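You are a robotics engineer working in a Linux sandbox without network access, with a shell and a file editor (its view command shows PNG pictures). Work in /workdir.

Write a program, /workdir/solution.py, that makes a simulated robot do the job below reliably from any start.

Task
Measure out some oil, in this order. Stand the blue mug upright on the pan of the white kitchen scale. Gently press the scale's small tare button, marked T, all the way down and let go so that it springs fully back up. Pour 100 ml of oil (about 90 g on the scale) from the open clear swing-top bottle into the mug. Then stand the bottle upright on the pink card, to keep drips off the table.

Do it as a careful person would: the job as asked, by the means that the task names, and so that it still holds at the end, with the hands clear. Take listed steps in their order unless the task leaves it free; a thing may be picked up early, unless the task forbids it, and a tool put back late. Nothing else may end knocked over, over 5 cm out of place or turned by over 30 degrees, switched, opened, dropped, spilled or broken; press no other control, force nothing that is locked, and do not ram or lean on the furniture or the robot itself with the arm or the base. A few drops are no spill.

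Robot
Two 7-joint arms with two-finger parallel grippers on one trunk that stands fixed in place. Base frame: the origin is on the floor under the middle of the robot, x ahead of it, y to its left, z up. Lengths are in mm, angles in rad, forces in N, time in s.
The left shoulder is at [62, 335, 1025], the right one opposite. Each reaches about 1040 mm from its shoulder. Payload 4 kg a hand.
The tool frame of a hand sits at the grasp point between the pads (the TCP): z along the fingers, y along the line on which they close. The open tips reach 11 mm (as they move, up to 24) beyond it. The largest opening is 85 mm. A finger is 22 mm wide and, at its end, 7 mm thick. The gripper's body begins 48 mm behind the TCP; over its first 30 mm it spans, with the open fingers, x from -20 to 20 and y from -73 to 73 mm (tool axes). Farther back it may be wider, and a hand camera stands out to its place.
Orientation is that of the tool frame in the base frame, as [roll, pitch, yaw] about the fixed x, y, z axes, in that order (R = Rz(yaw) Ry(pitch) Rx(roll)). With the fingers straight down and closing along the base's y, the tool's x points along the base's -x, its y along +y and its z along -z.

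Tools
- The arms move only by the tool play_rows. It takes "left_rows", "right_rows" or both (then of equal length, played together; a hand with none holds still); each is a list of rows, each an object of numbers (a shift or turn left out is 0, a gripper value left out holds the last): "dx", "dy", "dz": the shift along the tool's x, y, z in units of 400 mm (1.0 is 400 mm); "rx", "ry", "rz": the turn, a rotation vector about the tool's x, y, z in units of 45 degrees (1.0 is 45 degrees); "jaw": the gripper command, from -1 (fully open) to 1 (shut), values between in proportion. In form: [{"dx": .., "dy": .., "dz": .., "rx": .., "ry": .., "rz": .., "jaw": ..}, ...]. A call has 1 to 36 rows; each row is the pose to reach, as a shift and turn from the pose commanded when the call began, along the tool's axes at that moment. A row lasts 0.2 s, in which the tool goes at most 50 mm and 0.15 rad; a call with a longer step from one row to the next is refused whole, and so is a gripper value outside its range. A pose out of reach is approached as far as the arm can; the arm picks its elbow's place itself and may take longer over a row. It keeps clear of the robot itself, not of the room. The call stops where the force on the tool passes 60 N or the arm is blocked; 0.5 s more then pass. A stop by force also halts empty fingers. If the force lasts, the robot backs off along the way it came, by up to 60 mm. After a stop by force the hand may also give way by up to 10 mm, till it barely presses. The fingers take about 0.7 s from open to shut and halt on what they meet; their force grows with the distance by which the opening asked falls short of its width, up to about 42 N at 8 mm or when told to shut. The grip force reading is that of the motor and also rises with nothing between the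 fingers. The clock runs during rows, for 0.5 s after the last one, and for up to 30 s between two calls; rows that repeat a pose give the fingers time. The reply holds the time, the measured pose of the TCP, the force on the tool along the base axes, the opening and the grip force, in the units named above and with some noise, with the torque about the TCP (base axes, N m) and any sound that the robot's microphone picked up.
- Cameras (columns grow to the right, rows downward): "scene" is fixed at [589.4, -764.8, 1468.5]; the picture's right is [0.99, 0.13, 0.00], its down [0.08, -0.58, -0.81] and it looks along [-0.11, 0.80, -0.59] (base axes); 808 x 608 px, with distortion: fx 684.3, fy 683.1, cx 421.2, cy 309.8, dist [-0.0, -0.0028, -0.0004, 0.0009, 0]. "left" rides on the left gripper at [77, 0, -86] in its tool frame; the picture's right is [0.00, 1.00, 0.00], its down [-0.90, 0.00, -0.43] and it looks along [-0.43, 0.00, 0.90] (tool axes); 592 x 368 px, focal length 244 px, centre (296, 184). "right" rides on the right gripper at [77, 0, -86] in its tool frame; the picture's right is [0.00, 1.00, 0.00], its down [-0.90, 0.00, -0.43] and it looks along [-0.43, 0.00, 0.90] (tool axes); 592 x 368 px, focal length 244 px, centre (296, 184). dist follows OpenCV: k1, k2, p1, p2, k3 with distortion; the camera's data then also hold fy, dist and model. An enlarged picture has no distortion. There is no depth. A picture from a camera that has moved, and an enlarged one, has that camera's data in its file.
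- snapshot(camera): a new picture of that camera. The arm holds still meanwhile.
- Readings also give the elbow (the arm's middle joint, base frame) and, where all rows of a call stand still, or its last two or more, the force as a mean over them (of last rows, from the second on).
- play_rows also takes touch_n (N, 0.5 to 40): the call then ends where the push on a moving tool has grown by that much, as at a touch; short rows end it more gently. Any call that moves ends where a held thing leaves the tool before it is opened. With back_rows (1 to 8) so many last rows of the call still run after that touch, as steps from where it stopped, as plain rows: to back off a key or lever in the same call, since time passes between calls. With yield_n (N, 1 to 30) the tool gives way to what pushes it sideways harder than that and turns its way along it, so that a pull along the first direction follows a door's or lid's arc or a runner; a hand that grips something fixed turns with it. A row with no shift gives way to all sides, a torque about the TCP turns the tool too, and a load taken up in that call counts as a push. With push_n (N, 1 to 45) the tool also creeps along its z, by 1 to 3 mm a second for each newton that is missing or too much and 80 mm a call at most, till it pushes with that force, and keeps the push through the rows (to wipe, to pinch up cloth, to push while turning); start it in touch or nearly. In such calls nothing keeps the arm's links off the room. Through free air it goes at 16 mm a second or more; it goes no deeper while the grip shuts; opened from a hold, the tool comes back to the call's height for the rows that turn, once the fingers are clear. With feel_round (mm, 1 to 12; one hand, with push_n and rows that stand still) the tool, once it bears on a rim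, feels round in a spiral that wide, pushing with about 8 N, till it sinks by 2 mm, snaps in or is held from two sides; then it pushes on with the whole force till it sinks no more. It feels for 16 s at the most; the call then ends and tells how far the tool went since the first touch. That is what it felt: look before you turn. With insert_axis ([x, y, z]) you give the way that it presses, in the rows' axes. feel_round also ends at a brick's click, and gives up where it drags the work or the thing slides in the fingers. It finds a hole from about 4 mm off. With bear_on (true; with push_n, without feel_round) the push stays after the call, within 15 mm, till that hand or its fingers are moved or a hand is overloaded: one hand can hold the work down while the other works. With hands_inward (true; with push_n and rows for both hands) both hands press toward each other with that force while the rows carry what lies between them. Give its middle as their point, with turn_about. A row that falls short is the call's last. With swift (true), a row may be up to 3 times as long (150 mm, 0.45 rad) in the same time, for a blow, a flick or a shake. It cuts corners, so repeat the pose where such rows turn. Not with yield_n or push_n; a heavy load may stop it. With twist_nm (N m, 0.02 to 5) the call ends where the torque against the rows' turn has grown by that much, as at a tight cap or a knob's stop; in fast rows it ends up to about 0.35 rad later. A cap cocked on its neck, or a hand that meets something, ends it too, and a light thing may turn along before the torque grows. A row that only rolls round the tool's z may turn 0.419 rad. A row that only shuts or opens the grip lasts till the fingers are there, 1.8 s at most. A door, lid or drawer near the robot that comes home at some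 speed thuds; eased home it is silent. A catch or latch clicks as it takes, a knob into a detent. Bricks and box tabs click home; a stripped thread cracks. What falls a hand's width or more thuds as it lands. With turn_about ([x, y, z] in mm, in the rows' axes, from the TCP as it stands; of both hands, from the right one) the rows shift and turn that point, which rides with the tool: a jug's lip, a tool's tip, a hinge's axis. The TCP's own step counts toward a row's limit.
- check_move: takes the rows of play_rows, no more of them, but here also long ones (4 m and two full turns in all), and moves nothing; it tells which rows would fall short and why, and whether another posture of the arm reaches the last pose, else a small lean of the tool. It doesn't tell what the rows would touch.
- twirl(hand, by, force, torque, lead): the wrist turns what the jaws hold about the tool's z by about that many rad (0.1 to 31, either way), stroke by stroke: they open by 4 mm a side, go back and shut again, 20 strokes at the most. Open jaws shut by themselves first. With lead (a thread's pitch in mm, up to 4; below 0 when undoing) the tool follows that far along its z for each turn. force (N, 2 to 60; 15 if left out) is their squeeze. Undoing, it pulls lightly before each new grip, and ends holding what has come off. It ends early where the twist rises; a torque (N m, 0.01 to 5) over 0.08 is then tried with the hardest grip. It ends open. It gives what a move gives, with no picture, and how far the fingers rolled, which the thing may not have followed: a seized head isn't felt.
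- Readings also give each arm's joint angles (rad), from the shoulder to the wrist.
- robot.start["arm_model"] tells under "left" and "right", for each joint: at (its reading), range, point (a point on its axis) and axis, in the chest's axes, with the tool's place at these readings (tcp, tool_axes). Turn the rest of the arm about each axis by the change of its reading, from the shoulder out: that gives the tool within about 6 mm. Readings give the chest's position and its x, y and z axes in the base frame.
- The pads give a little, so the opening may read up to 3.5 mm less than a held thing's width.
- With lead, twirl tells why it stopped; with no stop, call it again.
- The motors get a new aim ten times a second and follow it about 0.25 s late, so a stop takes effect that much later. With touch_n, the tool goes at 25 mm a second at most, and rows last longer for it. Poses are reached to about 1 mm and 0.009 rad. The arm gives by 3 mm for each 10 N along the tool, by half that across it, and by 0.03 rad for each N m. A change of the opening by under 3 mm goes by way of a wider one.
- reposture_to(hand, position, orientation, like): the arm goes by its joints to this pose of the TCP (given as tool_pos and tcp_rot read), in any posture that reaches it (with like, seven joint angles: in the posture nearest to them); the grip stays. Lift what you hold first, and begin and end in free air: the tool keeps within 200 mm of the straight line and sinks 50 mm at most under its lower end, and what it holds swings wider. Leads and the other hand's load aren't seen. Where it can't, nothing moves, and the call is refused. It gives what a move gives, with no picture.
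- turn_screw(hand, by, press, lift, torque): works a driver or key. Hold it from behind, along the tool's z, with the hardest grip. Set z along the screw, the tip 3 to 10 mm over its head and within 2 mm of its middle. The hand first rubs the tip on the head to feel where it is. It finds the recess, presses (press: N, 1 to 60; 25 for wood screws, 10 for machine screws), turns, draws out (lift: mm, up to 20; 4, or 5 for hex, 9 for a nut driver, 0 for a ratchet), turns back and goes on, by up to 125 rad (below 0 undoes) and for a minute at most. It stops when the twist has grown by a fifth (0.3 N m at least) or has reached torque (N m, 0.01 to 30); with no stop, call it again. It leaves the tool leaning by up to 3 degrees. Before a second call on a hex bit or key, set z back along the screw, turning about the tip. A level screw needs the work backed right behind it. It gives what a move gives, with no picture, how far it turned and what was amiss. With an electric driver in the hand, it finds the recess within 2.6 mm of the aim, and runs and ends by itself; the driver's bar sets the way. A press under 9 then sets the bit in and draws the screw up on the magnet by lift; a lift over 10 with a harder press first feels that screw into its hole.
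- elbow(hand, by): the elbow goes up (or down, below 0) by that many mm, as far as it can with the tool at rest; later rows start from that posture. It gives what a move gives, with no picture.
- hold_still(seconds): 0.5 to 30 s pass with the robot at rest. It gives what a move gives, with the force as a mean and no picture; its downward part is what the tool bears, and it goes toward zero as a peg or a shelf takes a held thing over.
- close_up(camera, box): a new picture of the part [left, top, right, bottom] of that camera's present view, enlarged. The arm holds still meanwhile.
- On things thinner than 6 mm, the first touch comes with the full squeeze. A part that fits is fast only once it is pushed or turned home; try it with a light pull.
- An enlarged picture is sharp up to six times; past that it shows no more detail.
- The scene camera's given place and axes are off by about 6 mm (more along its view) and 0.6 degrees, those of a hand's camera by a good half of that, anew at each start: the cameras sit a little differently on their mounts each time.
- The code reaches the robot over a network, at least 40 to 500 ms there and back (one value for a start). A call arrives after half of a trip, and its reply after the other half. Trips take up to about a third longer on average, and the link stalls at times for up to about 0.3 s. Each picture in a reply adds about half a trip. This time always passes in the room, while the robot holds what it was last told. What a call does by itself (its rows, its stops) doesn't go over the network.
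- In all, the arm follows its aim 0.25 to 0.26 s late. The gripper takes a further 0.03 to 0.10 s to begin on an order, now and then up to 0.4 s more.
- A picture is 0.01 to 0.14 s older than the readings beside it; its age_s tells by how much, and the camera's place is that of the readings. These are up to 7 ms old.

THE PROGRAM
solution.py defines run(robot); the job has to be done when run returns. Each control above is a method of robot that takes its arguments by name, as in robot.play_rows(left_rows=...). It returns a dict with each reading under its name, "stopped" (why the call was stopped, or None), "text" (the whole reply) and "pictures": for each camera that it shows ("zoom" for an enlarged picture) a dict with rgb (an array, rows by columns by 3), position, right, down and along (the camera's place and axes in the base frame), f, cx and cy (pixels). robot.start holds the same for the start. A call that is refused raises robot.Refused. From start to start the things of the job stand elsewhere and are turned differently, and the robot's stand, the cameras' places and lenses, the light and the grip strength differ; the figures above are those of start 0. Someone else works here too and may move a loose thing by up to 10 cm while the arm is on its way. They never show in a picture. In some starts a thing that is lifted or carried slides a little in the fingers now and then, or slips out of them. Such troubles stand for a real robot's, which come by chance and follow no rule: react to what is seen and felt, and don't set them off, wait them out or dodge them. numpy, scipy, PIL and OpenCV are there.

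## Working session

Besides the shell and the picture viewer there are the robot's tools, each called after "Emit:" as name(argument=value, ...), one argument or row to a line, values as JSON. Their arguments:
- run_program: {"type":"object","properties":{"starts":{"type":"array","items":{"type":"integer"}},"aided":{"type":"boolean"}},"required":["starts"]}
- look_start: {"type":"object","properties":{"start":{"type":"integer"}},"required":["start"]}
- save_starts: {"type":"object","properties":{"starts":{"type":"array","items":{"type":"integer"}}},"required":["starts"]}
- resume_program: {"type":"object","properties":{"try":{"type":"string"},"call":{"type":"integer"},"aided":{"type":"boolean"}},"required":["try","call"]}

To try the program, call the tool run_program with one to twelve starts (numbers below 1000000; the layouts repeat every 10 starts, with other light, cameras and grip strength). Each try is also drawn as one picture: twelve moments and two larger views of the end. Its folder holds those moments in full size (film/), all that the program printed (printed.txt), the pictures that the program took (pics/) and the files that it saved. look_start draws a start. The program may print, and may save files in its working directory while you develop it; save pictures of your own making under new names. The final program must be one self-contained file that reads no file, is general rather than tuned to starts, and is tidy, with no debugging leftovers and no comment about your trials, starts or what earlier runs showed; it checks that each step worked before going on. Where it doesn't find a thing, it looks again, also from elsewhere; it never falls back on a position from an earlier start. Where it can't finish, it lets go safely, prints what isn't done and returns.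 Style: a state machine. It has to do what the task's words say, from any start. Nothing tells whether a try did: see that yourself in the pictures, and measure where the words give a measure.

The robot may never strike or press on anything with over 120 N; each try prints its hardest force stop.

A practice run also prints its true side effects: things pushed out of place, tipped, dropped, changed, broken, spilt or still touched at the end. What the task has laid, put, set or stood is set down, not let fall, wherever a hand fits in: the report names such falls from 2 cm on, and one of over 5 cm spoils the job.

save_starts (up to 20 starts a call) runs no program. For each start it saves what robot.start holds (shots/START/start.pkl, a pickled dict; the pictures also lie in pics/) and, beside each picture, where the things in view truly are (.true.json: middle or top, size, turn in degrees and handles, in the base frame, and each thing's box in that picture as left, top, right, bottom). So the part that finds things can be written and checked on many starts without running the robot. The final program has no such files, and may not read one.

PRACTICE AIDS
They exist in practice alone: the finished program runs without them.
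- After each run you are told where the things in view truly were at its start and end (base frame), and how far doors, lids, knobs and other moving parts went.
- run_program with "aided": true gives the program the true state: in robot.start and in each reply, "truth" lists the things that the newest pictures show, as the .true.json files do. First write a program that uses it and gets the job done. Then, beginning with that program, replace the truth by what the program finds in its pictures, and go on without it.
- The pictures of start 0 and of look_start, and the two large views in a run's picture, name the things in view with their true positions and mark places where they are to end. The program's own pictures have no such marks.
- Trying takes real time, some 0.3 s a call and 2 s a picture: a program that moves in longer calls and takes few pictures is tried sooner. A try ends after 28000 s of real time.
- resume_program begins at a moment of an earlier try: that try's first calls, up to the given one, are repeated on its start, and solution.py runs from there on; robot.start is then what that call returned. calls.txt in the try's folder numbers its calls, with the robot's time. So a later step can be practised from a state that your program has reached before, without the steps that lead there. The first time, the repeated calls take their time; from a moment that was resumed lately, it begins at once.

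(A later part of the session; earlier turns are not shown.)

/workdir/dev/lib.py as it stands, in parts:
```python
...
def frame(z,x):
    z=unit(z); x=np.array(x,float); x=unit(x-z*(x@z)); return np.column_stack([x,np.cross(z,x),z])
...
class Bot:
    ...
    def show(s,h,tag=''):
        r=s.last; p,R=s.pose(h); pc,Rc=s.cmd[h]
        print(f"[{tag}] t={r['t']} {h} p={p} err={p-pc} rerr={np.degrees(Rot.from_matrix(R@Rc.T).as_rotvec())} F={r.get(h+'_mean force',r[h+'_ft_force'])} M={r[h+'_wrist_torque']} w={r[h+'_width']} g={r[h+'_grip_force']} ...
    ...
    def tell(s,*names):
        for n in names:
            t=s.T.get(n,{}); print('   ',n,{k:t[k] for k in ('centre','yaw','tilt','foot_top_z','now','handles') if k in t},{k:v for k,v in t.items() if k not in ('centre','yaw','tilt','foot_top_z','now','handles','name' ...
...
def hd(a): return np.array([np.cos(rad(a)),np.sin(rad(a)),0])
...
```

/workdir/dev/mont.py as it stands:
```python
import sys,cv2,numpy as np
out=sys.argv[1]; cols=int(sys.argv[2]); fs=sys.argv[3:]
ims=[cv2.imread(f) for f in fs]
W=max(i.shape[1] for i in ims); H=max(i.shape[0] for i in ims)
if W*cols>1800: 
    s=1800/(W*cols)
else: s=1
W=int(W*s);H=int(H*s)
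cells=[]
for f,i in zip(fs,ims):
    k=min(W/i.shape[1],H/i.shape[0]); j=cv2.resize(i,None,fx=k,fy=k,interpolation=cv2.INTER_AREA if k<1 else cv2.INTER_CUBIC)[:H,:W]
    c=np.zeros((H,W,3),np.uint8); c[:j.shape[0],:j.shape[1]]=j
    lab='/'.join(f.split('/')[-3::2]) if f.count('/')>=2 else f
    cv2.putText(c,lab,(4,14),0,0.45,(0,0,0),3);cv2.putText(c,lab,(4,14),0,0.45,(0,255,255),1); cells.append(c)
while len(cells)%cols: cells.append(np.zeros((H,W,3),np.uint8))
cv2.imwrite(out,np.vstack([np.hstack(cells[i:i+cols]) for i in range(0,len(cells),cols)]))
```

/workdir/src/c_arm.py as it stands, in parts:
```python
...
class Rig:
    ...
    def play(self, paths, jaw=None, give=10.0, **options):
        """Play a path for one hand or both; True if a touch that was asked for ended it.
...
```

```bash
cd /workdir && cut -c1-150 runs/015_start40/out.txt | sed 's/array//g' | awk '/reads/{printf "%s:%s ",$3,$5; next}{print}' ; grep -n "^1[6-9][0-9]\.\|^20[0-9]\." runs/015_start40/trace.txt | cut -c1-220 | head -24
```

```text
[0.0] survey
   scale 14 (([-2., -3.,  0.]), 0.0) true [600. 100. 818.]
   mug 14 None 0.0 true [ 432.3 -283.9  800. ] 123.0
   mug 14 (([ 0.4, -6.4,  0. ]), 0) 0.3 true [ 432.3 -283.9  800. ] 123.0
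   bottle 14 [ 1. -3.  0.] 0.37 true [809. -47. 800.] 0
   card 14 [ 0.4 -3.2  0. ] true [ 572. -176.  800.]
[39.1] take_mug
    merits [-2.87, -2.87, -2.87, -2.87, -2.87, 1.0, -2.87, 1.0]
    choose_mug_grasp [-82, np.int64(80)]
   mug 1 (([2.4, 0.3, 0. ]), 3) 0.33 true [ 432.3 -283.9  800. ] 123.0
   mug 1 (([-1.6, -2.1,  0. ]), 0) 0.37 true [ 432.3 -283.9  800. ] 123.0
[75.4] place_mug
   scale 1 (([-3., -2.,  0.]), 0.0) true [600. 100. 818.]
   mug 1 (([-0.7, -1.9,  0. ]), 3) 0.19 true [616.1  95.4 818. ] -75.0
[105.2] tare
None:0 [139.1] take_bottle
    merits [0.84, 0.83, 0.87, 0.83, 0.9, 0.86, 0.95, 0.92, 0.97]
    choose_neck_grasp [10]
   bottle 1 [-0.2 -2.5  0. ] 0.64 true [809. -47. 800.] 0
   bottle 1 [-1.3 -1.9  0. ] 0.56 true [809. -47. 800.] 0
[162.8] bring_bottle
   stop: stopped in row 36 (right hand): the arm was blocked; the commanded pose is now the measured one
Trouble in bring_bottle: stopped in row 36 (right hand): the arm was blocked; the commanded pose is now the measured one
[171.5] let_go
[182.5] survey
   scale 14 (([-1., -3.,  0.]), 0.0) true [600. 100. 818.]
   mug 14 (([1.1, 0.5, 0. ]), -3) 0.28 true [616.1  95.4 818. ] -75.0
   bottle 14 [-3.6 -5.1  0. ] 0.52 true [644. 309. 800.] 0
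   card 14 [ 0. -2.  0.] true [ 572. -176.  800.]
[209.7] take_bottle
    merits [1.0, 1.0, 1.0, 0.85, 1.0, 0.4, -2.87, -2.87, -2.87]
    choose_neck_grasp [-60]
   bottle 1 [-2.4 -2.9  0. ] 0.63 true [644. 309. 800.] 0
   bottle 1 [-1.9 -2.5  0. ] 0.65 true [644. 309. 800.] 0
[243.6] prop_bottle
   mug 1 (([-3.1, -1.2,  0. ]), 0) 0.19 true [616.1  95.4 818. ] -75.0
[275.6] weigh
74.0:0 [278.5] pour
74.6:0 75.2:0 75.8:0 76.4:0 77.0:0 77.6:0 78.2:0 78.8:0 79.4:0 80.0:0 80.6:0 81.2:0 81.8:0 82.4:0 83.0:0 83.6:0 84.2:0 84.8:0 85.4:0 86.0:0 86.6:5 86.55:15 86.14:22 85.92:26 86.02:32 85.94:39 85.71:44 85.71:47 85.84:51 85.92:53 86.16:56 86.3:58 86.54:60 86.78:66 86.61:72 86.41:77 86.17:80 86.09:81 86.16:82 86.21:82 86.34:83 86.38:85 86.31:86 86.3:88 86.22:89 86.22:90 86.21:91 [331.2] weigh
79.21:88 [333.8] right_bottle
[363.2] place_bottle
   card 1 [ 1.8 -2.4  0. ] true [ 572. -176.  800.]
    merits [0.98, 0.66, 1.0, 0.56, 1.0, 1.0]
    choose_card_place [([ 573.8, -178.4,  800. ]), -70.0]
   card 1 [ 2.4 -2.2  0. ] true [ 572. -176.  800.]
    merits [1.0, 0.7, 1.0, 0.56, 1.0, 1.0]
    choose_card_place [([ 574.4, -178.2,  800. ]), -70.0]
   bottle 1 [-2.3 -2.4  0. ] 0.47 true [ 578. -180.  800.] 0
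   card 1 None true [ 572. -176.  800.]
Done: 88 g of oil are in the mug, and the bottle stands on the card.
54:161.3 play_rows right p[ 807.8  -47.9 1069.3] F[ -0.1  -0.1 -12.8] M[-0.01, -0.01, 0.01] w34.3 q[ 0.4  0.8 -0.2  1.7 -0.4 -1.   0.4] 
55:162.8 hold_still left p[ 362.4  299.6 1231. ] F[-0.2 -0.  -0.2] M[0.01, 0.03, 0.0] w85.1 q[ 0.6 -0.4  0.2  1.7  0.3  1.3 -0.4] | right p[ 807.9  -48.  1069.1] F[ -0.1   0.4 -12.4] M[-0.01, 0.0, 0.02] w34.3 q[ 0.4  0.8
56:171.5 play_rows right p[ 635.3  307.4 1043.1] F[ 1.1 -0.3 -5.9] M[-0.05, 0.03, 0.03] w33.4 q[ 0.7  1.  -0.3  1.5 -0.2 -0.8  0.4] 
57:172.9 hold_still left p[ 362.2  299.7 1231. ] F[ 0.1  0.  -0.1] M[0.01, -0.04, 0.01] w85.1 q[ 0.6 -0.4  0.2  1.7  0.3  1.3 -0.4] | right p[ 635.3  307.1 1043.1] F[ 0.6 -0.  -6. ] M[0.03, 0.08, 0.0] w33.4 q[ 0.7  1.  -
58:174.2 play_rows right p[ 636.1  307.3 1043.1] F[-0.2  0.2 -4.2] M[0.05, 0.1, 0.01] w33.4 q[ 0.7  1.  -0.3  1.5 -0.2 -0.8  0.4] 
59:175.2 play_rows right p[ 636.   307.  1043.1] F[ 2.1 -0.1  0.5] M[-0.01, 0.16, 0.0] w33.4 q[ 0.7  1.  -0.3  1.5 -0.2 -0.8  0.4] 
60:176.7 hold_still left p[ 362.   299.6 1231.1] F[-0.   0.1  0. ] M[-0.02, -0.02, 0.02] w85.1 q[ 0.6 -0.4  0.2  1.7  0.3  1.3 -0.4] | right p[ 636.1  306.9 1043.1] F[ 1.2 -0.1  2.5] M[0.01, 0.2, 0.02] w33.4 q[ 0.7  1.  
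61:179.4 play_rows right p[ 636.   307.2 1038.5] F[ 0.2 -0.1 -0.1] M[0.0, -0.02, -0.03] w85.1 q[ 0.7  1.  -0.3  1.5 -0.2 -0.8  0.4] 
62:182.5 play_rows right p[ 555.4  231.8 1039.7] F[-0.1 -0.2 -0. ] M[-0.01, 0.01, 0.06] w85.1 q[ 0.7  0.8 -0.4  1.9 -0.2 -1.1  0.3] 
63:186.5 play_rows left p[ 759.7  139.4 1230.1] F[ 0.8 -0.2 -0.4] M[-0.02, -0.03, 0.04] w85.1 q[ 0.5  0.5  0.3  1.   0.2  0.8 -0.4] 
64:190.5 play_rows right p[ 637.8 -200.8 1196.8] F[-1.   1.1  0. ] M[0.02, -0.01, 0.0] w85.1 q[ 0.1  0.2 -0.2  2.2 -0.1 -0.9  0.1] 
65:196.1 reposture_to left p[ 759.5  139.2 1229.9] F[-0.2  1.4  0.3] M[-0.02, -0.02, 0.0] w85.1 q[ 0.5  0.5  0.3  1.   0.2  0.8 -0.4] | right p[ 756.5 -279.8 1229.4] F[-0.1  0.   0.5] M[0.0, -0.02, -0.02] w85.1 q[ 0.1  0
66:197.3 play_rows left p[ 759.5  139.2 1229.9] F[0.1 0.2 0.1] M[0.01, -0.03, 0.02] w85.1 q[ 0.5  0.5  0.3  1.   0.2  0.8 -0.4] | right p[ 756.4 -279.7 1229.3] F[-0.1  0.1 -0.1] M[0.02, -0.01, 0.01] w85.1 q[ 0.1  0.4  0.
67:199.4 play_rows left p[ 673.7  141.1 1228. ] F[-0.6  0.1  0.2] M[0.01, -0.02, 0.01] w85.1 q[ 0.7  0.3  0.3  1.2  0.3  0.9 -0.5] | right p[ 670.2 -279.7 1230.1] F[-0.7 -0.2  0.2] M[-0.01, -0.05, 0.01] w85.1 q[ 0.2  0.2
68:201.4 play_rows left p[ 587.8  140.9 1227.4] F[-0.5  0.2 -0.3] M[-0.04, 0.0, 0.0] w85.1 q[ 0.8  0.1  0.3  1.4  0.4  1.  -0.6] | right p[ 584.7 -280.4 1228.5] F[-0.6 -0.2 -0.1] M[-0.01, -0.03, -0.01] w85.1 q[ 0.2  0.  
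69:203.5 play_rows left p[ 500.4  140.1 1228.8] F[-0.7 -0.1  0.3] M[0.03, 0.05, -0.01] w85.1 q[ 0.9 -0.   0.2  1.5  0.5  1.1 -0.8] | right p[ 496.4 -279.7 1226.5] F[-0.6  0.   0.1] M[-0.01, 0.03, 0.04] w85.1 q[ 0.2 -0.2 
70:205.5 play_rows left p[ 412.4  140.2 1229.2] F[-0.7  0.4  0. ] M[0.01, -0.01, 0.0] w85.1 q[ 0.9 -0.1  0.1  1.6  0.5  1.3 -0.9] | right p[ 409.  -279.1 1227.3] F[-0.4 -0.2  0. ] M[0.0, 0.0, 0.02] w85.1 q[ 0.2 -0.3 -0.1
71:207.6 play_rows left p[ 325.5  140.9 1230.8] F[-0.3  0.3  0.2] M[-0.01, 0.02, 0.0] w85.1 q[ 1.  -0.2 -0.   1.6  0.5  1.5 -1.1] | right p[ 322.7 -279.1 1229.5] F[-0.7  0.2 -0.2] M[-0.02, 0.03, 0.01] w85.1 q[ 0.2 -0.5 -
72:209.7 play_rows left p[ 240.3  142.2 1230.8] F[-0.5  0.   0.3] M[-0.02, -0.01, 0.0] w85.1 q[ 1.1 -0.3 -0.2  1.6  0.4  1.6 -1.2] | right p[ 235.4 -279.2 1230.5] F[-0.7 -0.3 -0. ] M[0.02, 0.0, 0.01] w85.1 q[ 0.2 -0.6 -0
```

```bash
cd /workdir && cut -c1-150 runs/015_start46/out.txt | sed 's/array//g' | awk '/reads/{printf "%s:%s ",$3,$5; next}{print}' | sed -n '18,48p;80,200p' | grep -v "scale 14\|card 14\|merits\|choose"
```

```text
   bottle 1 [ 4.  -1.9  0. ] 0.64 true [ 876. -213.  800.] 0
   bottle 1 [ 1.8 -1.5  0. ] 0.67 true [ 876. -213.  800.] 0
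[148.8] bring_bottle
[180.8] take_bottle
   bottle 1 [ 3.7 -8.2  0. ] 0.65 true [462. 258. 800.] 0
   bottle 1 [ 3.7 -7.8  0. ] 0.67 true [462. 258. 800.] 0
[204.9] prop_bottle
   mug 1 (([23.5, 36.8,  0. ]), -47) 0.16 true [517.3  49.3 818. ] -10.0
Trouble in prop_bottle: the mug has moved
[222.5] let_go
[250.2] survey
   mug 14 (([ 2.5, -1.2,  0. ]), 1) 0.26 true [517.3  49.3 818. ] -10.0
   bottle 14 [-1.6 -1.2  0. ] 0.48 true [460. 260. 800.] 0
[282.1] take_bottle
   bottle 1 [ 3.5 -8.   0. ] 0.66 true [460. 260. 800.] 0
   bottle 1 [ 3.5 -7.5  0. ] 0.66 true [460. 260. 800.] 0
[319.2] prop_bottle
Trouble in prop_bottle: the bottle does not rest on the right hand
[347.0] let_go
[375.2] survey
   mug 14 (([ 3.7, -1.3,  0. ]), -2) 0.32 true [517.3  49.3 818. ] -10.0
   bottle 14 [ 0.4 -2.2  0. ] 0.51 true [465. 261. 800.] 0
   bottle 1 [ 3.6 -7.6  0. ] 0.69 true [466. 259. 800.] 0
   bottle 1 [ 3.6 -7.1  0. ] 0.67 true [466. 259. 800.] 0
[681.9] prop_bottle
   mug 1 (([ 3.3, -2.7,  0. ]), 1) 0.15 true [517.3  49.3 818. ] -10.0
[712.4] weigh
74.0:0 [715.1] pour
74.6:0 75.2:0 75.8:0 76.4:0 77.0:0 77.6:0 78.2:0 78.8:0 79.4:0 80.0:0 80.6:0 81.2:0 81.8:0 82.4:0 83.0:0 83.6:0 84.2:0 84.8:0 85.4:0 86.0:0 86.6:0 87.2:0 87.8:0 88.4:4 88.44:11 88.15:16 88.1:19 88.24:22 88.34:25 88.48:28 88.58:31 88.72:34 88.82:38 88.87:42 88.91:45 89.02:48 89.12:51 89.26:55 89.3:58 89.41:61 89.54:66 89.42:78 88.62:88 87.82:92 [759.6] weigh
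80.82:89 [762.2] right_bottle
[790.2] place_bottle
   card 1 [ 1.5 -0.4  0. ] true [ 476. -152.  800.]
   card 1 [ 1.4 -0.7  0. ] true [ 476. -152.  800.]
   bottle 1 [ 2.2 -9.2  0. ] 0.38 true [ 479. -152.  800.] 0
   card 1 None true [ 476. -152.  800.]
Done: 89 g of oil are in the mug, and the bottle stands on the card.
```

```bash
cd /workdir && awk '$1>196 && $1<226' runs/015_start46/trace.txt | cut -c1-260; echo; awk '$1>335 && $1<350' runs/015_start46/trace.txt | cut -c1-260;  echo; awk '$1>145 && $1<178' runs/015_start46/trace.txt | cut -c1-260 | grep -v hold_still; ls runs/015_start46/pics | grep png | sed -n 26,29p | tr '\n' ' ';  ls runs/015_start40/pics | grep png | sed -n 40,44p | tr '\n' ' '
```

```text
198.8 play_rows left p[ 465.4  250.6 1041.3] F[-0.2 -0.3 -0.1] M[-0.02, -0.01, 0.02] w85.0 q[-1.4  1.3 -1.3  2.1 -0.6  0.6  2.2] 
200.7 play_rows left p[ 466.   250.  1041.3] F[-0.4 -1.   0.1] M[-0.02, -0.03, -0.06] w34.6 q[-1.4  1.3 -1.3  2.1 -0.6  0.7  2.2] 
203.5 play_rows left p[ 465.8  250.5 1068.9] F[ -0.2  -0.1 -12.7] M[-0.08, -0.08, -0.02] w34.4 q[-1.4  1.2 -1.4  2.1 -0.7  0.7  2.2] 
204.9 hold_still left p[ 465.8  250.5 1068.9] F[ -0.1  -0.  -12.7] M[-0.12, -0.01, 0.03] w34.4 q[-1.4  1.2 -1.4  2.1 -0.7  0.7  2.2] | right p[379.7 167.  974.3] F[-0.  -0.   0.1] M[0.02, 0.0, 0.04] w84.6 q[ 1.4  0.8 -0.2  1.8 -1.6 -1.3  2.3] 
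206.3 play_rows left p[ 462.3  260.2 1076. ] F[  0.1   0.2 -12.4] M[-0.09, -0.02, -0.01] w34.4 q[-1.5  1.3 -1.5  2.3 -0.8  0.4  2.3] 
207.9 play_rows right p[380.3 167.4 974.1] F[-0.  -0.   0.1] M[-0.02, -0.02, 0.01] w0.0 q[ 1.4  0.8 -0.2  1.8 -1.6 -1.3  2.3] 
210.7 play_rows right p[483.2 179.2 877.2] F[ 0.4 -0.3 -0.3] M[-0.02, 0.0, -0.02] w0.0 q[ 1.3  1.  -0.1  1.7 -1.4 -1.1  2.1] 
212.9 play_rows right p[476.4 203.8 877.6] F[-0.4 -0.4  0.5] M[-0.03, -0.03, 0.03] w0.0 q[ 1.3  1.  -0.1  1.6 -1.4 -1.1  2.2] 
215.7 play_rows left p[ 477.8  200.3 1085.4] F[  0.    2.8 -12.5] M[-0.11, -0.1, -0.04] w34.4 q[-1.4  0.8 -1.6  2.2 -0.8  0.3  2. ] | right p[475.7 207.7 877.8] F[ 0.5 -3.  -0.7] M[0.01, 0.03, 0.07] w0.0 q[ 1.2  1.  -0.1  1.7 -1.2 -1.1  1.8] 
218.5 play_rows left p[ 491.2  145.  1071.4] F[ -1.3   4.8 -10.3] M[-0.21, -0.13, -0.11] w34.4 q[-1.1  0.4 -1.4  2.1 -0.8  0.5  1.7] | right p[473.7 216.2 876.5] F[ 1.2 -4.8 -1.9] M[0.08, -0.02, 0.07] w0.0 q[ 1.2  0.9 -0.2  1.8 -1.  -1.1  1.3] 
221.1 play_rows left p[ 502.5  101.4 1035.2] F[-1.1  4.1 -6.4] M[-0.29, 0.12, 0.06] w33.9 q[-0.4  0.2 -0.8  1.9 -0.2  0.5  1. ] | right p[469.8 227.9 873. ] F[ 1.2 -5.4 -6.5] M[0.14, -0.06, 0.06] w0.0 q[ 1.1  1.  -0.2  1.9 -0.8 -1.2  0.9] 
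222.5 hold_still left p[ 502.3  101.2 1035.1] F[-1.8  4.5 -6.2] M[-0.24, 0.1, 0.03] w33.9 q[-0.4  0.2 -0.8  1.9 -0.2  0.5  1. ] | right p[469.7 227.9 873. ] F[ 1.8 -4.3 -6. ] M[0.13, -0.1, 0.05] w0.0 q[ 1.1  1.  -0.2  1.9 -0.8 -1.2  0.9] 
225.5 play_rows left p[ 491.4  144.4 1070.8] F[-2.   4.8 -9.8] M[-0.06, 0.11, -0.07] w34.4 q[-1.1  0.3 -1.3  2.1 -0.8  0.5  1.7] | right p[473.6 215.3 875.6] F[ 1.6 -4.9 -3.4] M[0.06, -0.01, 0.08] w0.0 q[ 1.2  0.9 -0.1  1.8 -1.  -1.1  1.3] 

335.2 play_rows right p[483.2 178.5 880.5] F[-0.5 -1.  -0.6] M[-0.02, 0.01, 0.03] w0.0 q[ 1.1  1.  -0.2  1.7 -1.3 -1.3  2.2] 
337.4 play_rows right p[476.4 203.2 880.5] F[ 0.  -0.6 -0.3] M[0.0, 0.0, -0.01] w0.0 q[ 1.2  1.  -0.3  1.6 -1.3 -1.3  2.2] 
340.2 play_rows left p[ 478.7  200.7 1085.1] F[ -0.6   2.3 -12. ] M[-0.18, -0.06, -0.07] w34.4 q[-1.4  0.8 -1.5  2.2 -0.8  0.3  2. ] | right p[475.9 206.6 880.9] F[ 1.6 -3.3 -0.3] M[0.07, 0.03, 0.04] w0.0 q[ 1.1  1.  -0.3  1.7 -1.2 -1.2  1.8] 
343.0 play_rows left p[ 492.7  145.3 1071.6] F[ -0.3   4.9 -10.3] M[-0.22, -0.2, -0.11] w34.4 q[-1.1  0.4 -1.4  2.1 -0.8  0.5  1.7] | right p[474.1 214.4 879.6] F[ 0.  -4.7 -1.2] M[0.1, -0.02, 0.06] w0.0 q[ 1.   1.  -0.3  1.8 -1.  -1.2  1.4] 
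345.6 play_rows left p[ 503.5  101.1 1034.7] F[-0.9  5.8 -7. ] M[-0.14, 0.02, -0.07] w34.4 q[-0.4  0.2 -0.8  1.9 -0.2  0.6  1. ] | right p[470.1 227.  876.2] F[ 1.5 -6.   0.1] M[0.1, -0.07, 0.01] w0.0 q[ 1.   1.  -0.4  1.8 -0.8 -1.3  1. ] 
347.0 hold_still left p[ 503.4  101.2 1035.1] F[-1.4  5.6 -7. ] M[-0.09, -0.02, -0.09] w34.4 q[-0.4  0.2 -0.8  1.9 -0.2  0.6  1. ] | right p[470.1 227.1 876.6] F[ 1.  -5.8 -0.2] M[0.09, -0.05, 0.04] w0.0 q[ 1.   1.  -0.4  1.8 -0.8 -1.3  1. ] 
349.8 play_rows left p[ 492.4  145.6 1070.9] F[ -1.1   5.4 -10.1] M[-0.13, -0.09, -0.14] w34.0 q[-1.1  0.4 -1.3  2.1 -0.8  0.5  1.7] | right p[474.2 215.2 878.3] F[ 1.1 -6.1 -0.1] M[0.04, 0.0, 0.09] w0.0 q[ 1.   1.  -0.4  1.8 -1.  -1.2  1.4] 

147.4 play_rows right p[ 878.5 -214.8 1041.9] F[ -0.2   0.  -12.5] M[0.01, -0.1, -0.05] w33.4 q[ 0.   0.9 -0.1  1.6  0.1 -0.9  0.1] 
158.1 play_rows right p[ 705.3  150.1 1068.8] F[ -0.2  -0.5 -12.1] M[0.0, 0.0, -0.03] w33.1 q[ 0.5  0.8 -0.3  1.7 -0.1 -0.9  0.3] 
164.2 play_rows right p[ 462.1  260.9 1069.1] F[ -0.   -0.  -12.5] M[0.03, 0.01, 0.01] w33.1 q[ 0.8  0.7 -0.4  2.  -0.2 -1.2  0.3] 
168.8 play_rows right p[ 461.8  260.3 1048.4] F[ 0.5 -0.7 -8.7] M[0.0, 0.06, -0.02] w33.1 q[ 0.8  0.8 -0.4  2.  -0.2 -1.2  0.3] 
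169.8 play_rows right p[ 462.4  260.2 1048.3] F[ 1.2 -0.8 -2.4] M[-0.04, 0.19, 0.01] w33.1 q[ 0.8  0.8 -0.4  2.  -0.2 -1.2  0.3] 
173.8 play_rows right p[ 462.5  259.7 1045.6] F[ 0.1 -0.1 -0.2] M[-0.02, 0.0, 0.02] w84.6 q[ 0.8  0.8 -0.4  2.  -0.2 -1.2  0.3] 
176.8 play_rows right p[ 391.5  175.4 1043.4] F[-0.4 -0.2 -0.3] M[0.01, -0.02, -0.01] w84.6 q[ 0.8  0.7 -0.4  2.3 -0.2 -1.5  0.3] 
112_left.png 114_left.png 130_left.png 151_left.png 135_left.png 137_left.png 155_left.png 157_left.png 159_zoom.png 
```

```bash
cd /workdir && ls runs/015_start46/film; python dev/mont.py tmp/a.png 3 runs/015_start46/pics/{114,130}_left.png runs/015_start40/pics/{155,157}_left.png runs/015_start40/pics/159_zoom.png runs/015_start46/film.png; grep -n "34[5-7]\.[0-9] s\|16[12]\.[0-9] s" runs/015_start46/calls.txt runs/015_start40/calls.txt
```

```text
00_0s.png
01_35s.png
02_71s.png
03_103s.png
04_133s.png
05_181s.png
06_228s.png
07_304s.png
08_384s.png
09_546s.png
10_678s.png
11_825s.png
runs/015_start46/calls.txt:160:160 345.6 s play_rows
runs/015_start46/calls.txt:161:161 347.0 s hold_still
runs/015_start40/calls.txt:76:76 161.3 s play_rows
runs/015_start40/calls.txt:77:77 162.8 s hold_still
runs/015_start40/calls.txt:234:234 347.2 s play_rows
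```

View /workdir/tmp/a.png

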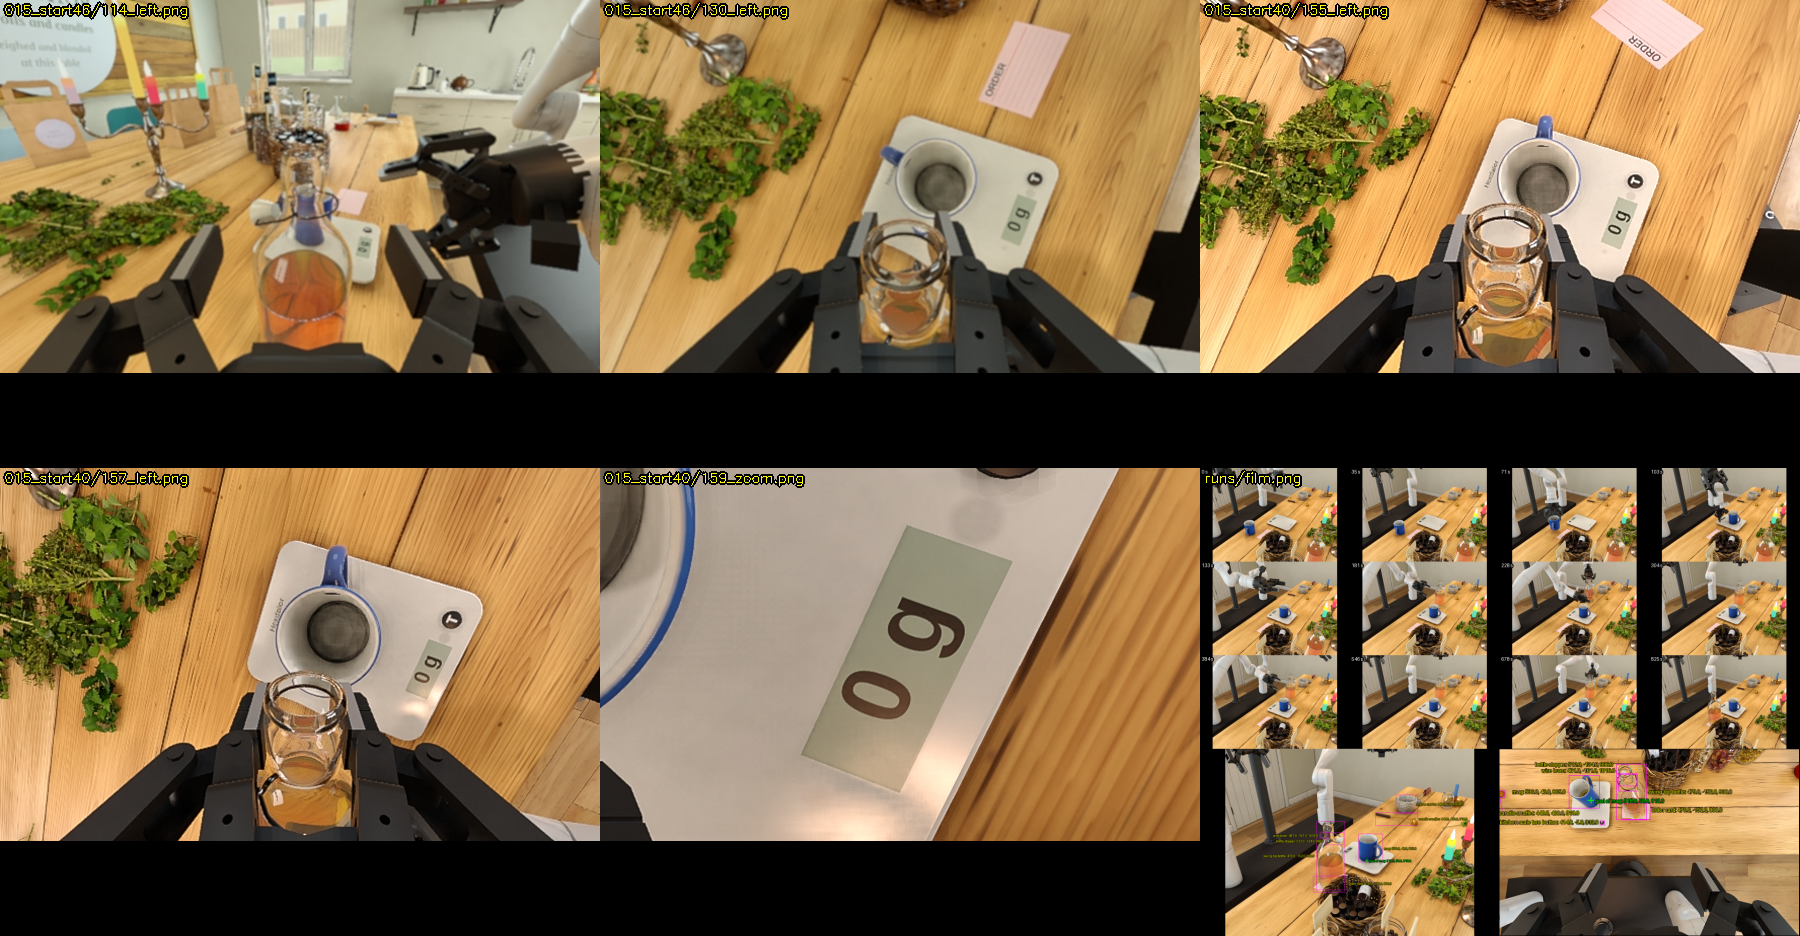

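```bash
cd /workdir && cat > dev/x1.py <<'E'
def run(robot):
    b=Bot(robot); b.show('right')
    from scipy.interpolate import CubicSpline
    W=np.array([[808,-48],[790,60],[775,170],[725,260],[635,307]],float)
    s=np.r_[0,np.cumsum(np.linalg.norm(np.diff(W,axis=0),axis=1))]; c=CubicSpline(s,W)
    def path(a,e,n): return [(np.r_[c(s[-1]*u),1069],frame(hd(10+35*u),Z)) for u in np.linspace(a,e,n+1)[1:]]
    def sh(t):
        r=b.last; print(t,r['t'],np.array(r['right_tool_pos']),r['right_ft_force'],r['right_wrist_torque'],r['right_width'],r['right_tcp_rot'],r['stopped'])
    for a,e,n in ((0,1,30),(1,0,30),(0,.25,8),(.25,.5,8),(.5,.75,8),(.75,1,8),(1,0,15),(0,1,15)):
        b.play({'right':path(a,e,n)}); sh((a,e,n)); b.tell('swing-top bottle')
    print(b.last['text'][:600])
E
cat dev/mk.sh; dev/mk.sh dev/x1.py
```

```text
#!/bin/bash
cat /workdir/dev/lib.py /workdir/dev/model10.py "${@/#//workdir/dev/}" > /workdir/solution.pycat: /workdir/dev/dev/x1.py: No such file or directory
```

Emit:
resume_program(
  try="015_start40",
  call=77,
  aided=true,
)

```text
start 40: the program crashed; ended at 162 s after 0 calls; force stops 0; side effects: oil flask is still touched; picture: runs/016_start40/film.png
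truly, at the start (base frame, mm): mug middle [422.0, -268.0, 847.0], turned 123.0 degrees; kitchen scale pan top [618.0, 100.0, 818.0], turned -90.0 degrees; kitchen scale tare button middle [514.0, 45.0, 819.0], slid to -0.0 (shut 0.0, open 2.0); swing-top bottle middle [809.0, -47.0, 930.0], turned 7.0 degrees; order card middle [572.0, -176.0, 800.0], turned -26.0 degrees; kitchen scale middle [600.0, 100.0, 809.0], turned -90.0 degrees
truly, at the end (base frame, mm): mug middle [620.0, 77.0, 865.0], turned -75.0 degrees; kitchen scale pan top [618.0, 100.0, 818.0], turned -90.0 degrees; kitchen scale tare button middle [514.0, 45.0, 819.0], slid to -0.0 (shut 0.0, open 2.0); swing-top bottle middle [811.0, -47.0, 958.0], turned 8.0 degrees; order card middle [572.0, -176.0, 800.0], turned -26.0 degrees; wire lever middle [825.0, -62.0, 1045.0], turned to 0.2 degrees (shut 34.0, open 0.0); bottle stopper middle [783.0, -21.0, 1024.0], turned to 115.0 degrees (shut 0.0, open 115.0); candle middle [973.0, -69.0, 1067.0], turned -90.0 degrees; candle middle [994.0, 61.0, 1068.0], turned -90.0 degrees; bottle cap middle [822.0, -269.0, 913.0], turned 175.0 degrees; oil bottle middle [818.0, -224.0, 863.0], turned 123.0 degrees; bottle cap middle [747.0, -259.0, 894.0], turned 108.0 degrees; wicker basket middle [764.0, -240.0, 867.0], turned -90.0 degrees; candle middle [1088.0, 19.0, 1128.0], turned -90.0 degrees; bottle cap middle [753.0, -301.0, 913.0], turned 162.0 degrees; lavender sign middle [915.0, -313.0, 929.0], turned -84.0 degrees
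truly, parts that move: kitchen scale tare button slides from 0 (shut) to 2 (open) mm: -0 at the start, -0 to 2 on the way, -0 at the end; bottle stopper turns from 0 (shut) to 115 (open) degrees: 115 at the start, 115 to 115 on the way, 115 at the end; wire lever turns from 34 (shut) to 0 (open) degrees: 0.1 at the start, 0.1 to 0.2 on the way, 0.2 at the end
Traceback (most recent call last):
KeyError: 'run'
```

```bash
cd /workdir && ls && ls src dev runs && wc -l src/* && cat dev/mk2.sh dev/mk.sh
```

```text
__pycache__
dev
pics
runs
shots
solution.py
src
start0
tmp
dev:
aid.py
cam.py
e1.py
e2.py
e3.py
e4.py
e5.py
e6.py
e7.py
e8.py
k1.py
k2.py
k3.py
k4.py
lib.py
mk.sh
mk2.sh
model10.py
mont.py
off.py
pour.py
s1.py
t1.py
t10.py
t11.py
t12.py
t2.py
t3.py
t4.py
t5.py
t6.py
t7.py
t8.py
t9.py
x1.py

runs:
002_start10
003_start10
004_start10
005_start10
006_start10
007_start10
008_start10
009_start10
010_start10
011_start10
012_start20
012_start21
012_start22
012_start23
012_start24
012_start25
012_start26
012_start27
012_start28
012_start29
013_start30
013_start31
013_start33
013_start34
013_start35
013_start36
013_start37
013_start39
014_start40
014_start46
015_start40
015_start46
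016_start40

src:
a_head.py
b_geom.py
c_arm.py
d_see.py
e_disp.py
f_clear.py
g_job.py
   52 src/a_head.py
   80 src/b_geom.py
  163 src/c_arm.py
  276 src/d_see.py
   80 src/e_disp.py
  109 src/f_clear.py
  468 src/g_job.py
 1228 total
#!/bin/sh
cd /workdir
case $1 in
 final) cat src/*.py > solution.py;;
 over) (cat src/*.py dev/aid.py; echo OVERRIDE=True) > solution.py;;
 *) (cat src/*.py dev/aid.py; echo OVERRIDE=False) > solution.py;;
esac
python -m py_compile solution.py
#!/bin/bash
cat /workdir/dev/lib.py /workdir/dev/model10.py "${@/#//workdir/dev/}" > /workdir/solution.py
```

```bash
cd /workdir && cat src/a_head* src/b_geom* src/c_arm*
```

```text
"""Measure out 100 ml of oil: mug on the scale, tare, pour, bottle on the card.

The right hand stands the mug on the pan and the left hand presses the tare
button. The full bottle is too heavy to tilt by its neck alone, so the right hand
brings it to the scale's left, the left hand takes its neck, and the right hand
props its body while the left hand's camera reads the display.

Lengths are in mm, forces in N and angles in degrees; joint angles are in rad.
"""
import itertools
import warnings
from collections import Counter
from functools import cache, cached_property, partial
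from typing import NamedTuple

import cv2
import numpy as np
from scipy import ndimage, optimize, sparse
from scipy.sparse.csgraph import dijkstra
from scipy.spatial import cKDTree
from scipy.spatial.transform import Rotation

warnings.filterwarnings("ignore", message="Gimbal lock")

UP = np.array([0.0, 0.0, 1.0])
SIDES = ("left", "right")

# The things, as seen from their own foot.
TABLE = 800.0                       # height of the table top
SCALE_SIZE = (220.0, 170.0)         # from the display's edge to the back, and across
PAN_TOP = TABLE + 18
BUTTON_TOP = PAN_TOP + 3
BUTTON_AT = (-86.0, -55.0)          # from the scale's middle, toward its back and its left
DISPLAY_AT = (-86.0, 0.0)
PAN_AT = (18.0, 0.0)
CARD_SIZE = (127.0, 76.0)
MUG_RADIUS, MUG_HEIGHT = 39.0, 95.0
HANDLE_REACH, HANDLE_TOP = 77.0, 82.0
BOTTLE_RADIUS, BOTTLE_HEIGHT = 48.5, 260.0
OIL_RADIUS, OIL_LEVEL, OIL_GRAMS_PER_MM = 45.0, 123.0, 5.8


class Trouble(Exception):
    """A step did not go as it should."""


def need(found, name):
    if found is None:
        raise Trouble(f"{name} was not seen")
    return found


# ---------------------------------------------------------------- geometry

def unit(vector):
    vector = np.asarray(vector, float)
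    return vector / np.linalg.norm(vector)


def sin(degrees):
    return np.sin(np.radians(degrees))


def cos(degrees):
    return np.cos(np.radians(degrees))


def level(heading):
    """The level unit vector with this heading."""
    return np.stack([cos(heading), sin(heading), 0.0 * np.asarray(heading)], axis=-1)


def heading_of(vector):
    return float(np.degrees(np.arctan2(vector[1], vector[0])))


def wrapped(degrees):
    return (degrees + 180.0) % 360.0 - 180.0


def at_height(point, z):
    return np.array([point[0], point[1], z], float)


def apart(a, b):
    """The distance of two points, seen from above."""
    return float(np.hypot(a[0] - b[0], a[1] - b[1]))


def axes(z, x):
    """Tool axes with the fingers along z and the camera on the side of x."""
    z = unit(z)
    x = unit(x - z * (x @ z))
    return np.column_stack([x, np.cross(z, x), z])


def leaning(heading, lean, camera=1):
    """Fingers down and leaning toward the heading; the camera ahead (1) or behind (-1)."""
    return axes(level(heading) * sin(lean) - UP * cos(lean), camera * level(heading))


def lying(heading):
    """Fingers level along the heading, the camera on top."""
    return axes(level(heading), UP)


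class Pose(NamedTuple):
    p: np.ndarray
    R: np.ndarray

    def shifted(self, shift):
        return Pose(self.p + shift, self.R)

    def raised(self, mm):
        return self.shifted(UP * mm)

    def backed(self, mm):
        return self.shifted(-self.R[:, 2] * mm)

    def turn_to(self, other):
        return Rotation.from_matrix(self.R.T @ other.R).as_rotvec()

    def line_to(self, other, step=30.0, turn=6.0):
        """Evenly spaced poses up to the other one, this one left out."""
        whole = self.turn_to(other)
        count = int(np.ceil(max(1, np.linalg.norm(other.p - self.p) / step,
                                np.degrees(np.linalg.norm(whole)) / turn)))
        return [Pose(self.p + (other.p - self.p) * share,
                     self.R @ Rotation.from_rotvec(whole * share).as_matrix())
                for share in np.arange(1, count + 1) / count]


# ---------------------------------------------------------------- the robot

class Arm:
    """The kinematics of one arm."""

    def __init__(self, start, side):
        model = start["arm_model"][side]
        chest = np.array(start["chest axes"]).T
        origin = np.array(start["chest position"])
        self.zero = np.array(model["at"])
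        self.low, self.high = np.array(model["range"]).T
        self.points = np.array(model["point"]) @ chest.T + origin
        self.axes = np.array([unit(chest @ axis) for axis in model["axis"]])
        self.tool = Pose(chest @ model["tcp"] + origin,
                         Rotation.from_matrix(chest @ np.array(model["tool_axes"]).T).as_matrix())

    def forward(self, joints):
        """The tool's pose and the Jacobian, with 300 mm counted as one radian."""
        turns = Rotation.from_rotvec(self.axes * (joints - self.zero)[:, None]).as_matrix()
        R, shift = np.eye(3), np.zeros(3)
        points, directions = np.zeros((7, 3)), np.zeros((7, 3))
        for i, turn in enumerate(turns):
            points[i], directions[i] = R @ self.points[i] + shift, R @ self.axes[i]
            R = R @ turn
            shift = points[i] - R @ self.points[i]
        pose = Pose(R @ self.tool.p + shift, R @ self.tool.R)
        return pose, np.vstack([np.cross(directions, pose.p - points).T / 300, directions.T])

    def solve(self, pose, like):
        """Joint angles near the given ones that reach the pose, or None."""
        joints = np.array(like, float)
        for _ in range(30):
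            now, jacobian = self.forward(joints)
            error = np.r_[(pose.p - now.p) / 300, now.R @ now.turn_to(pose)]
            if np.linalg.norm(error) < 2e-3:
                return joints
            step = jacobian.T @ np.linalg.solve(jacobian @ jacobian.T + 1e-3 * np.eye(6), error)
            joints = np.clip(joints + step * min(1, 0.5 / np.abs(step).max()), self.low, self.high)
        return None

    def room(self, poses, like):
        """How far, in rad, the joints stay from their limits and a straight elbow; -1 out of reach."""
        least = np.inf
        for pose in poses:
            like = self.solve(pose, like)
            if like is None:
                return -1.0
            least = min(least, (like - self.low).min(), (self.high - like).min(), abs(like[3]) - 0.3)
        return least


class Rig:
    """The robot, with the newest readings and the poses its hands were last told."""

    MOST_ROWS = 36

    def __init__(self, robot):
        self.robot = robot
        self.readings = robot.start
        self.arms = {side: Arm(robot.start, side) for side in SIDES}
        self.told = {side: self.pose(side) for side in SIDES}
        self.holds = {}             # the opening of each hand that holds something
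        self.cameras = {}           # the calibration of each hand's camera

    def call(self, name, **arguments):
        try:
            reply = getattr(self.robot, name)(**arguments)
        except self.robot.Refused as refusal:
            raise Trouble(f"{name} was refused: {refusal}") from refusal
        if "left_tool_pos" in reply:
            self.readings = reply
        return reply

    def read(self, side, name):
        return np.array(self.readings[f"{side}_{name}"], float)

    def pose(self, side):
        return Pose(self.read(side, "tool_pos"),
                    Rotation.from_euler("xyz", self.read(side, "tcp_rot")).as_matrix())

    def load(self, side):
        """The downward force on a resting hand, as a mean."""
        self.call("hold_still", seconds=0.8)
        self.check_holds()
        return -self.read(side, "mean force")[2]

    def room(self, side, poses):
        return self.arms[side].room(poses, self.read(side, "joint angles"))

    def rows(self, side, poses, jaw):
        origin = self.told[side]
        grip = {} if jaw is None else {"jaw": jaw}
        return [dict(zip(("dx", "dy", "dz", "rx", "ry", "rz"),
                         np.r_[origin.R.T @ (pose.p - origin.p) / 400,
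                               origin.turn_to(pose) / (np.pi / 4)].tolist()), **grip)
                for pose in poses]

    def play(self, paths, jaw=None, give=10.0, **options):
        """Play a path for one hand or both; True if a touch that was asked for ended it.

        A hand may end up to `give` off its aim, and farther where a load makes the arms sag.
        """
        give = max(give, 35.0) if self.holds else give
        for first in range(0, max(map(len, paths.values())), self.MOST_ROWS):
            parts = {side: path[first:first + self.MOST_ROWS] for side, path in paths.items()}
            rows = {f"{side}_rows": self.rows(side, part, jaw) for side, part in parts.items()}
            stopped = self.call("play_rows", **rows, **options)["stopped"]
            short = []
            for side, part in parts.items():
                self.told[side], now = part[-1], self.pose(side)
                if (stopped or np.linalg.norm(now.p - part[-1].p) > give
                        or np.linalg.norm(now.turn_to(part[-1])) > give / 140):
                    self.told[side] = now
                    short.append(side)
            self.check_holds()
            if stopped and "as much as was asked" in stopped:
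                return True
            if stopped:
                raise Trouble(stopped)
            if short:
                raise Trouble(f"the {short[0]} hand fell short of its aim")
        return False

    def check_holds(self):
        for side, width in list(self.holds.items()):
            if self.read(side, "width") < 0.6 * width:
                del self.holds[side]
                raise Trouble(f"what the {side} hand held has slipped out of it")

    def move(self, side, pose, step=30.0, settle=1, **options):
        path = self.told[side].line_to(pose, step)
        return self.play({side: path + [pose] * settle}, **options)

    def move_both(self, poses, **options):
        paths = {side: self.told[side].line_to(pose) for side, pose in poses.items()}
        length = max(map(len, paths.values())) + 2
        self.play({side: path + path[-1:] * (length - len(path)) for side, path in paths.items()}, **options)

    def grip(self, side, jaw):
        self.play({side: [self.told[side]]}, jaw=jaw, give=35)

    def reposture(self, side, pose, like):
        joints = self.arms[side].solve(pose, like)
        reply = self.call("reposture_to", hand=side, position=pose.p.tolist(),
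                          orientation=Rotation.from_matrix(pose.R).as_euler("xyz").tolist(),
                          like=[float(angle) for angle in (like if joints is None else joints)])
        self.told[side] = pose
        if reply["stopped"] or np.linalg.norm(self.pose(side).p - pose.p) > 10:
            self.told[side] = self.pose(side)
            raise Trouble(f"the {side} arm did not get to its new posture")

    def look(self, side):
        """A picture from a hand's camera, corrected as far as the camera has been calibrated."""
        view = View(self.call("snapshot", camera=side)["pictures"][side], self.pose(side))
        return self.cameras[side].apply(view) if side in self.cameras else view

    def zoom(self, side, point, reach):
        """An enlarged picture of what lies within reach of a point."""
        camera = self.cameras[side]
        box = camera.box(self.pose(side), point, reach)
        return camera.apply(View(self.call("close_up", camera=side, box=box)["pictures"]["zoom"]))
```

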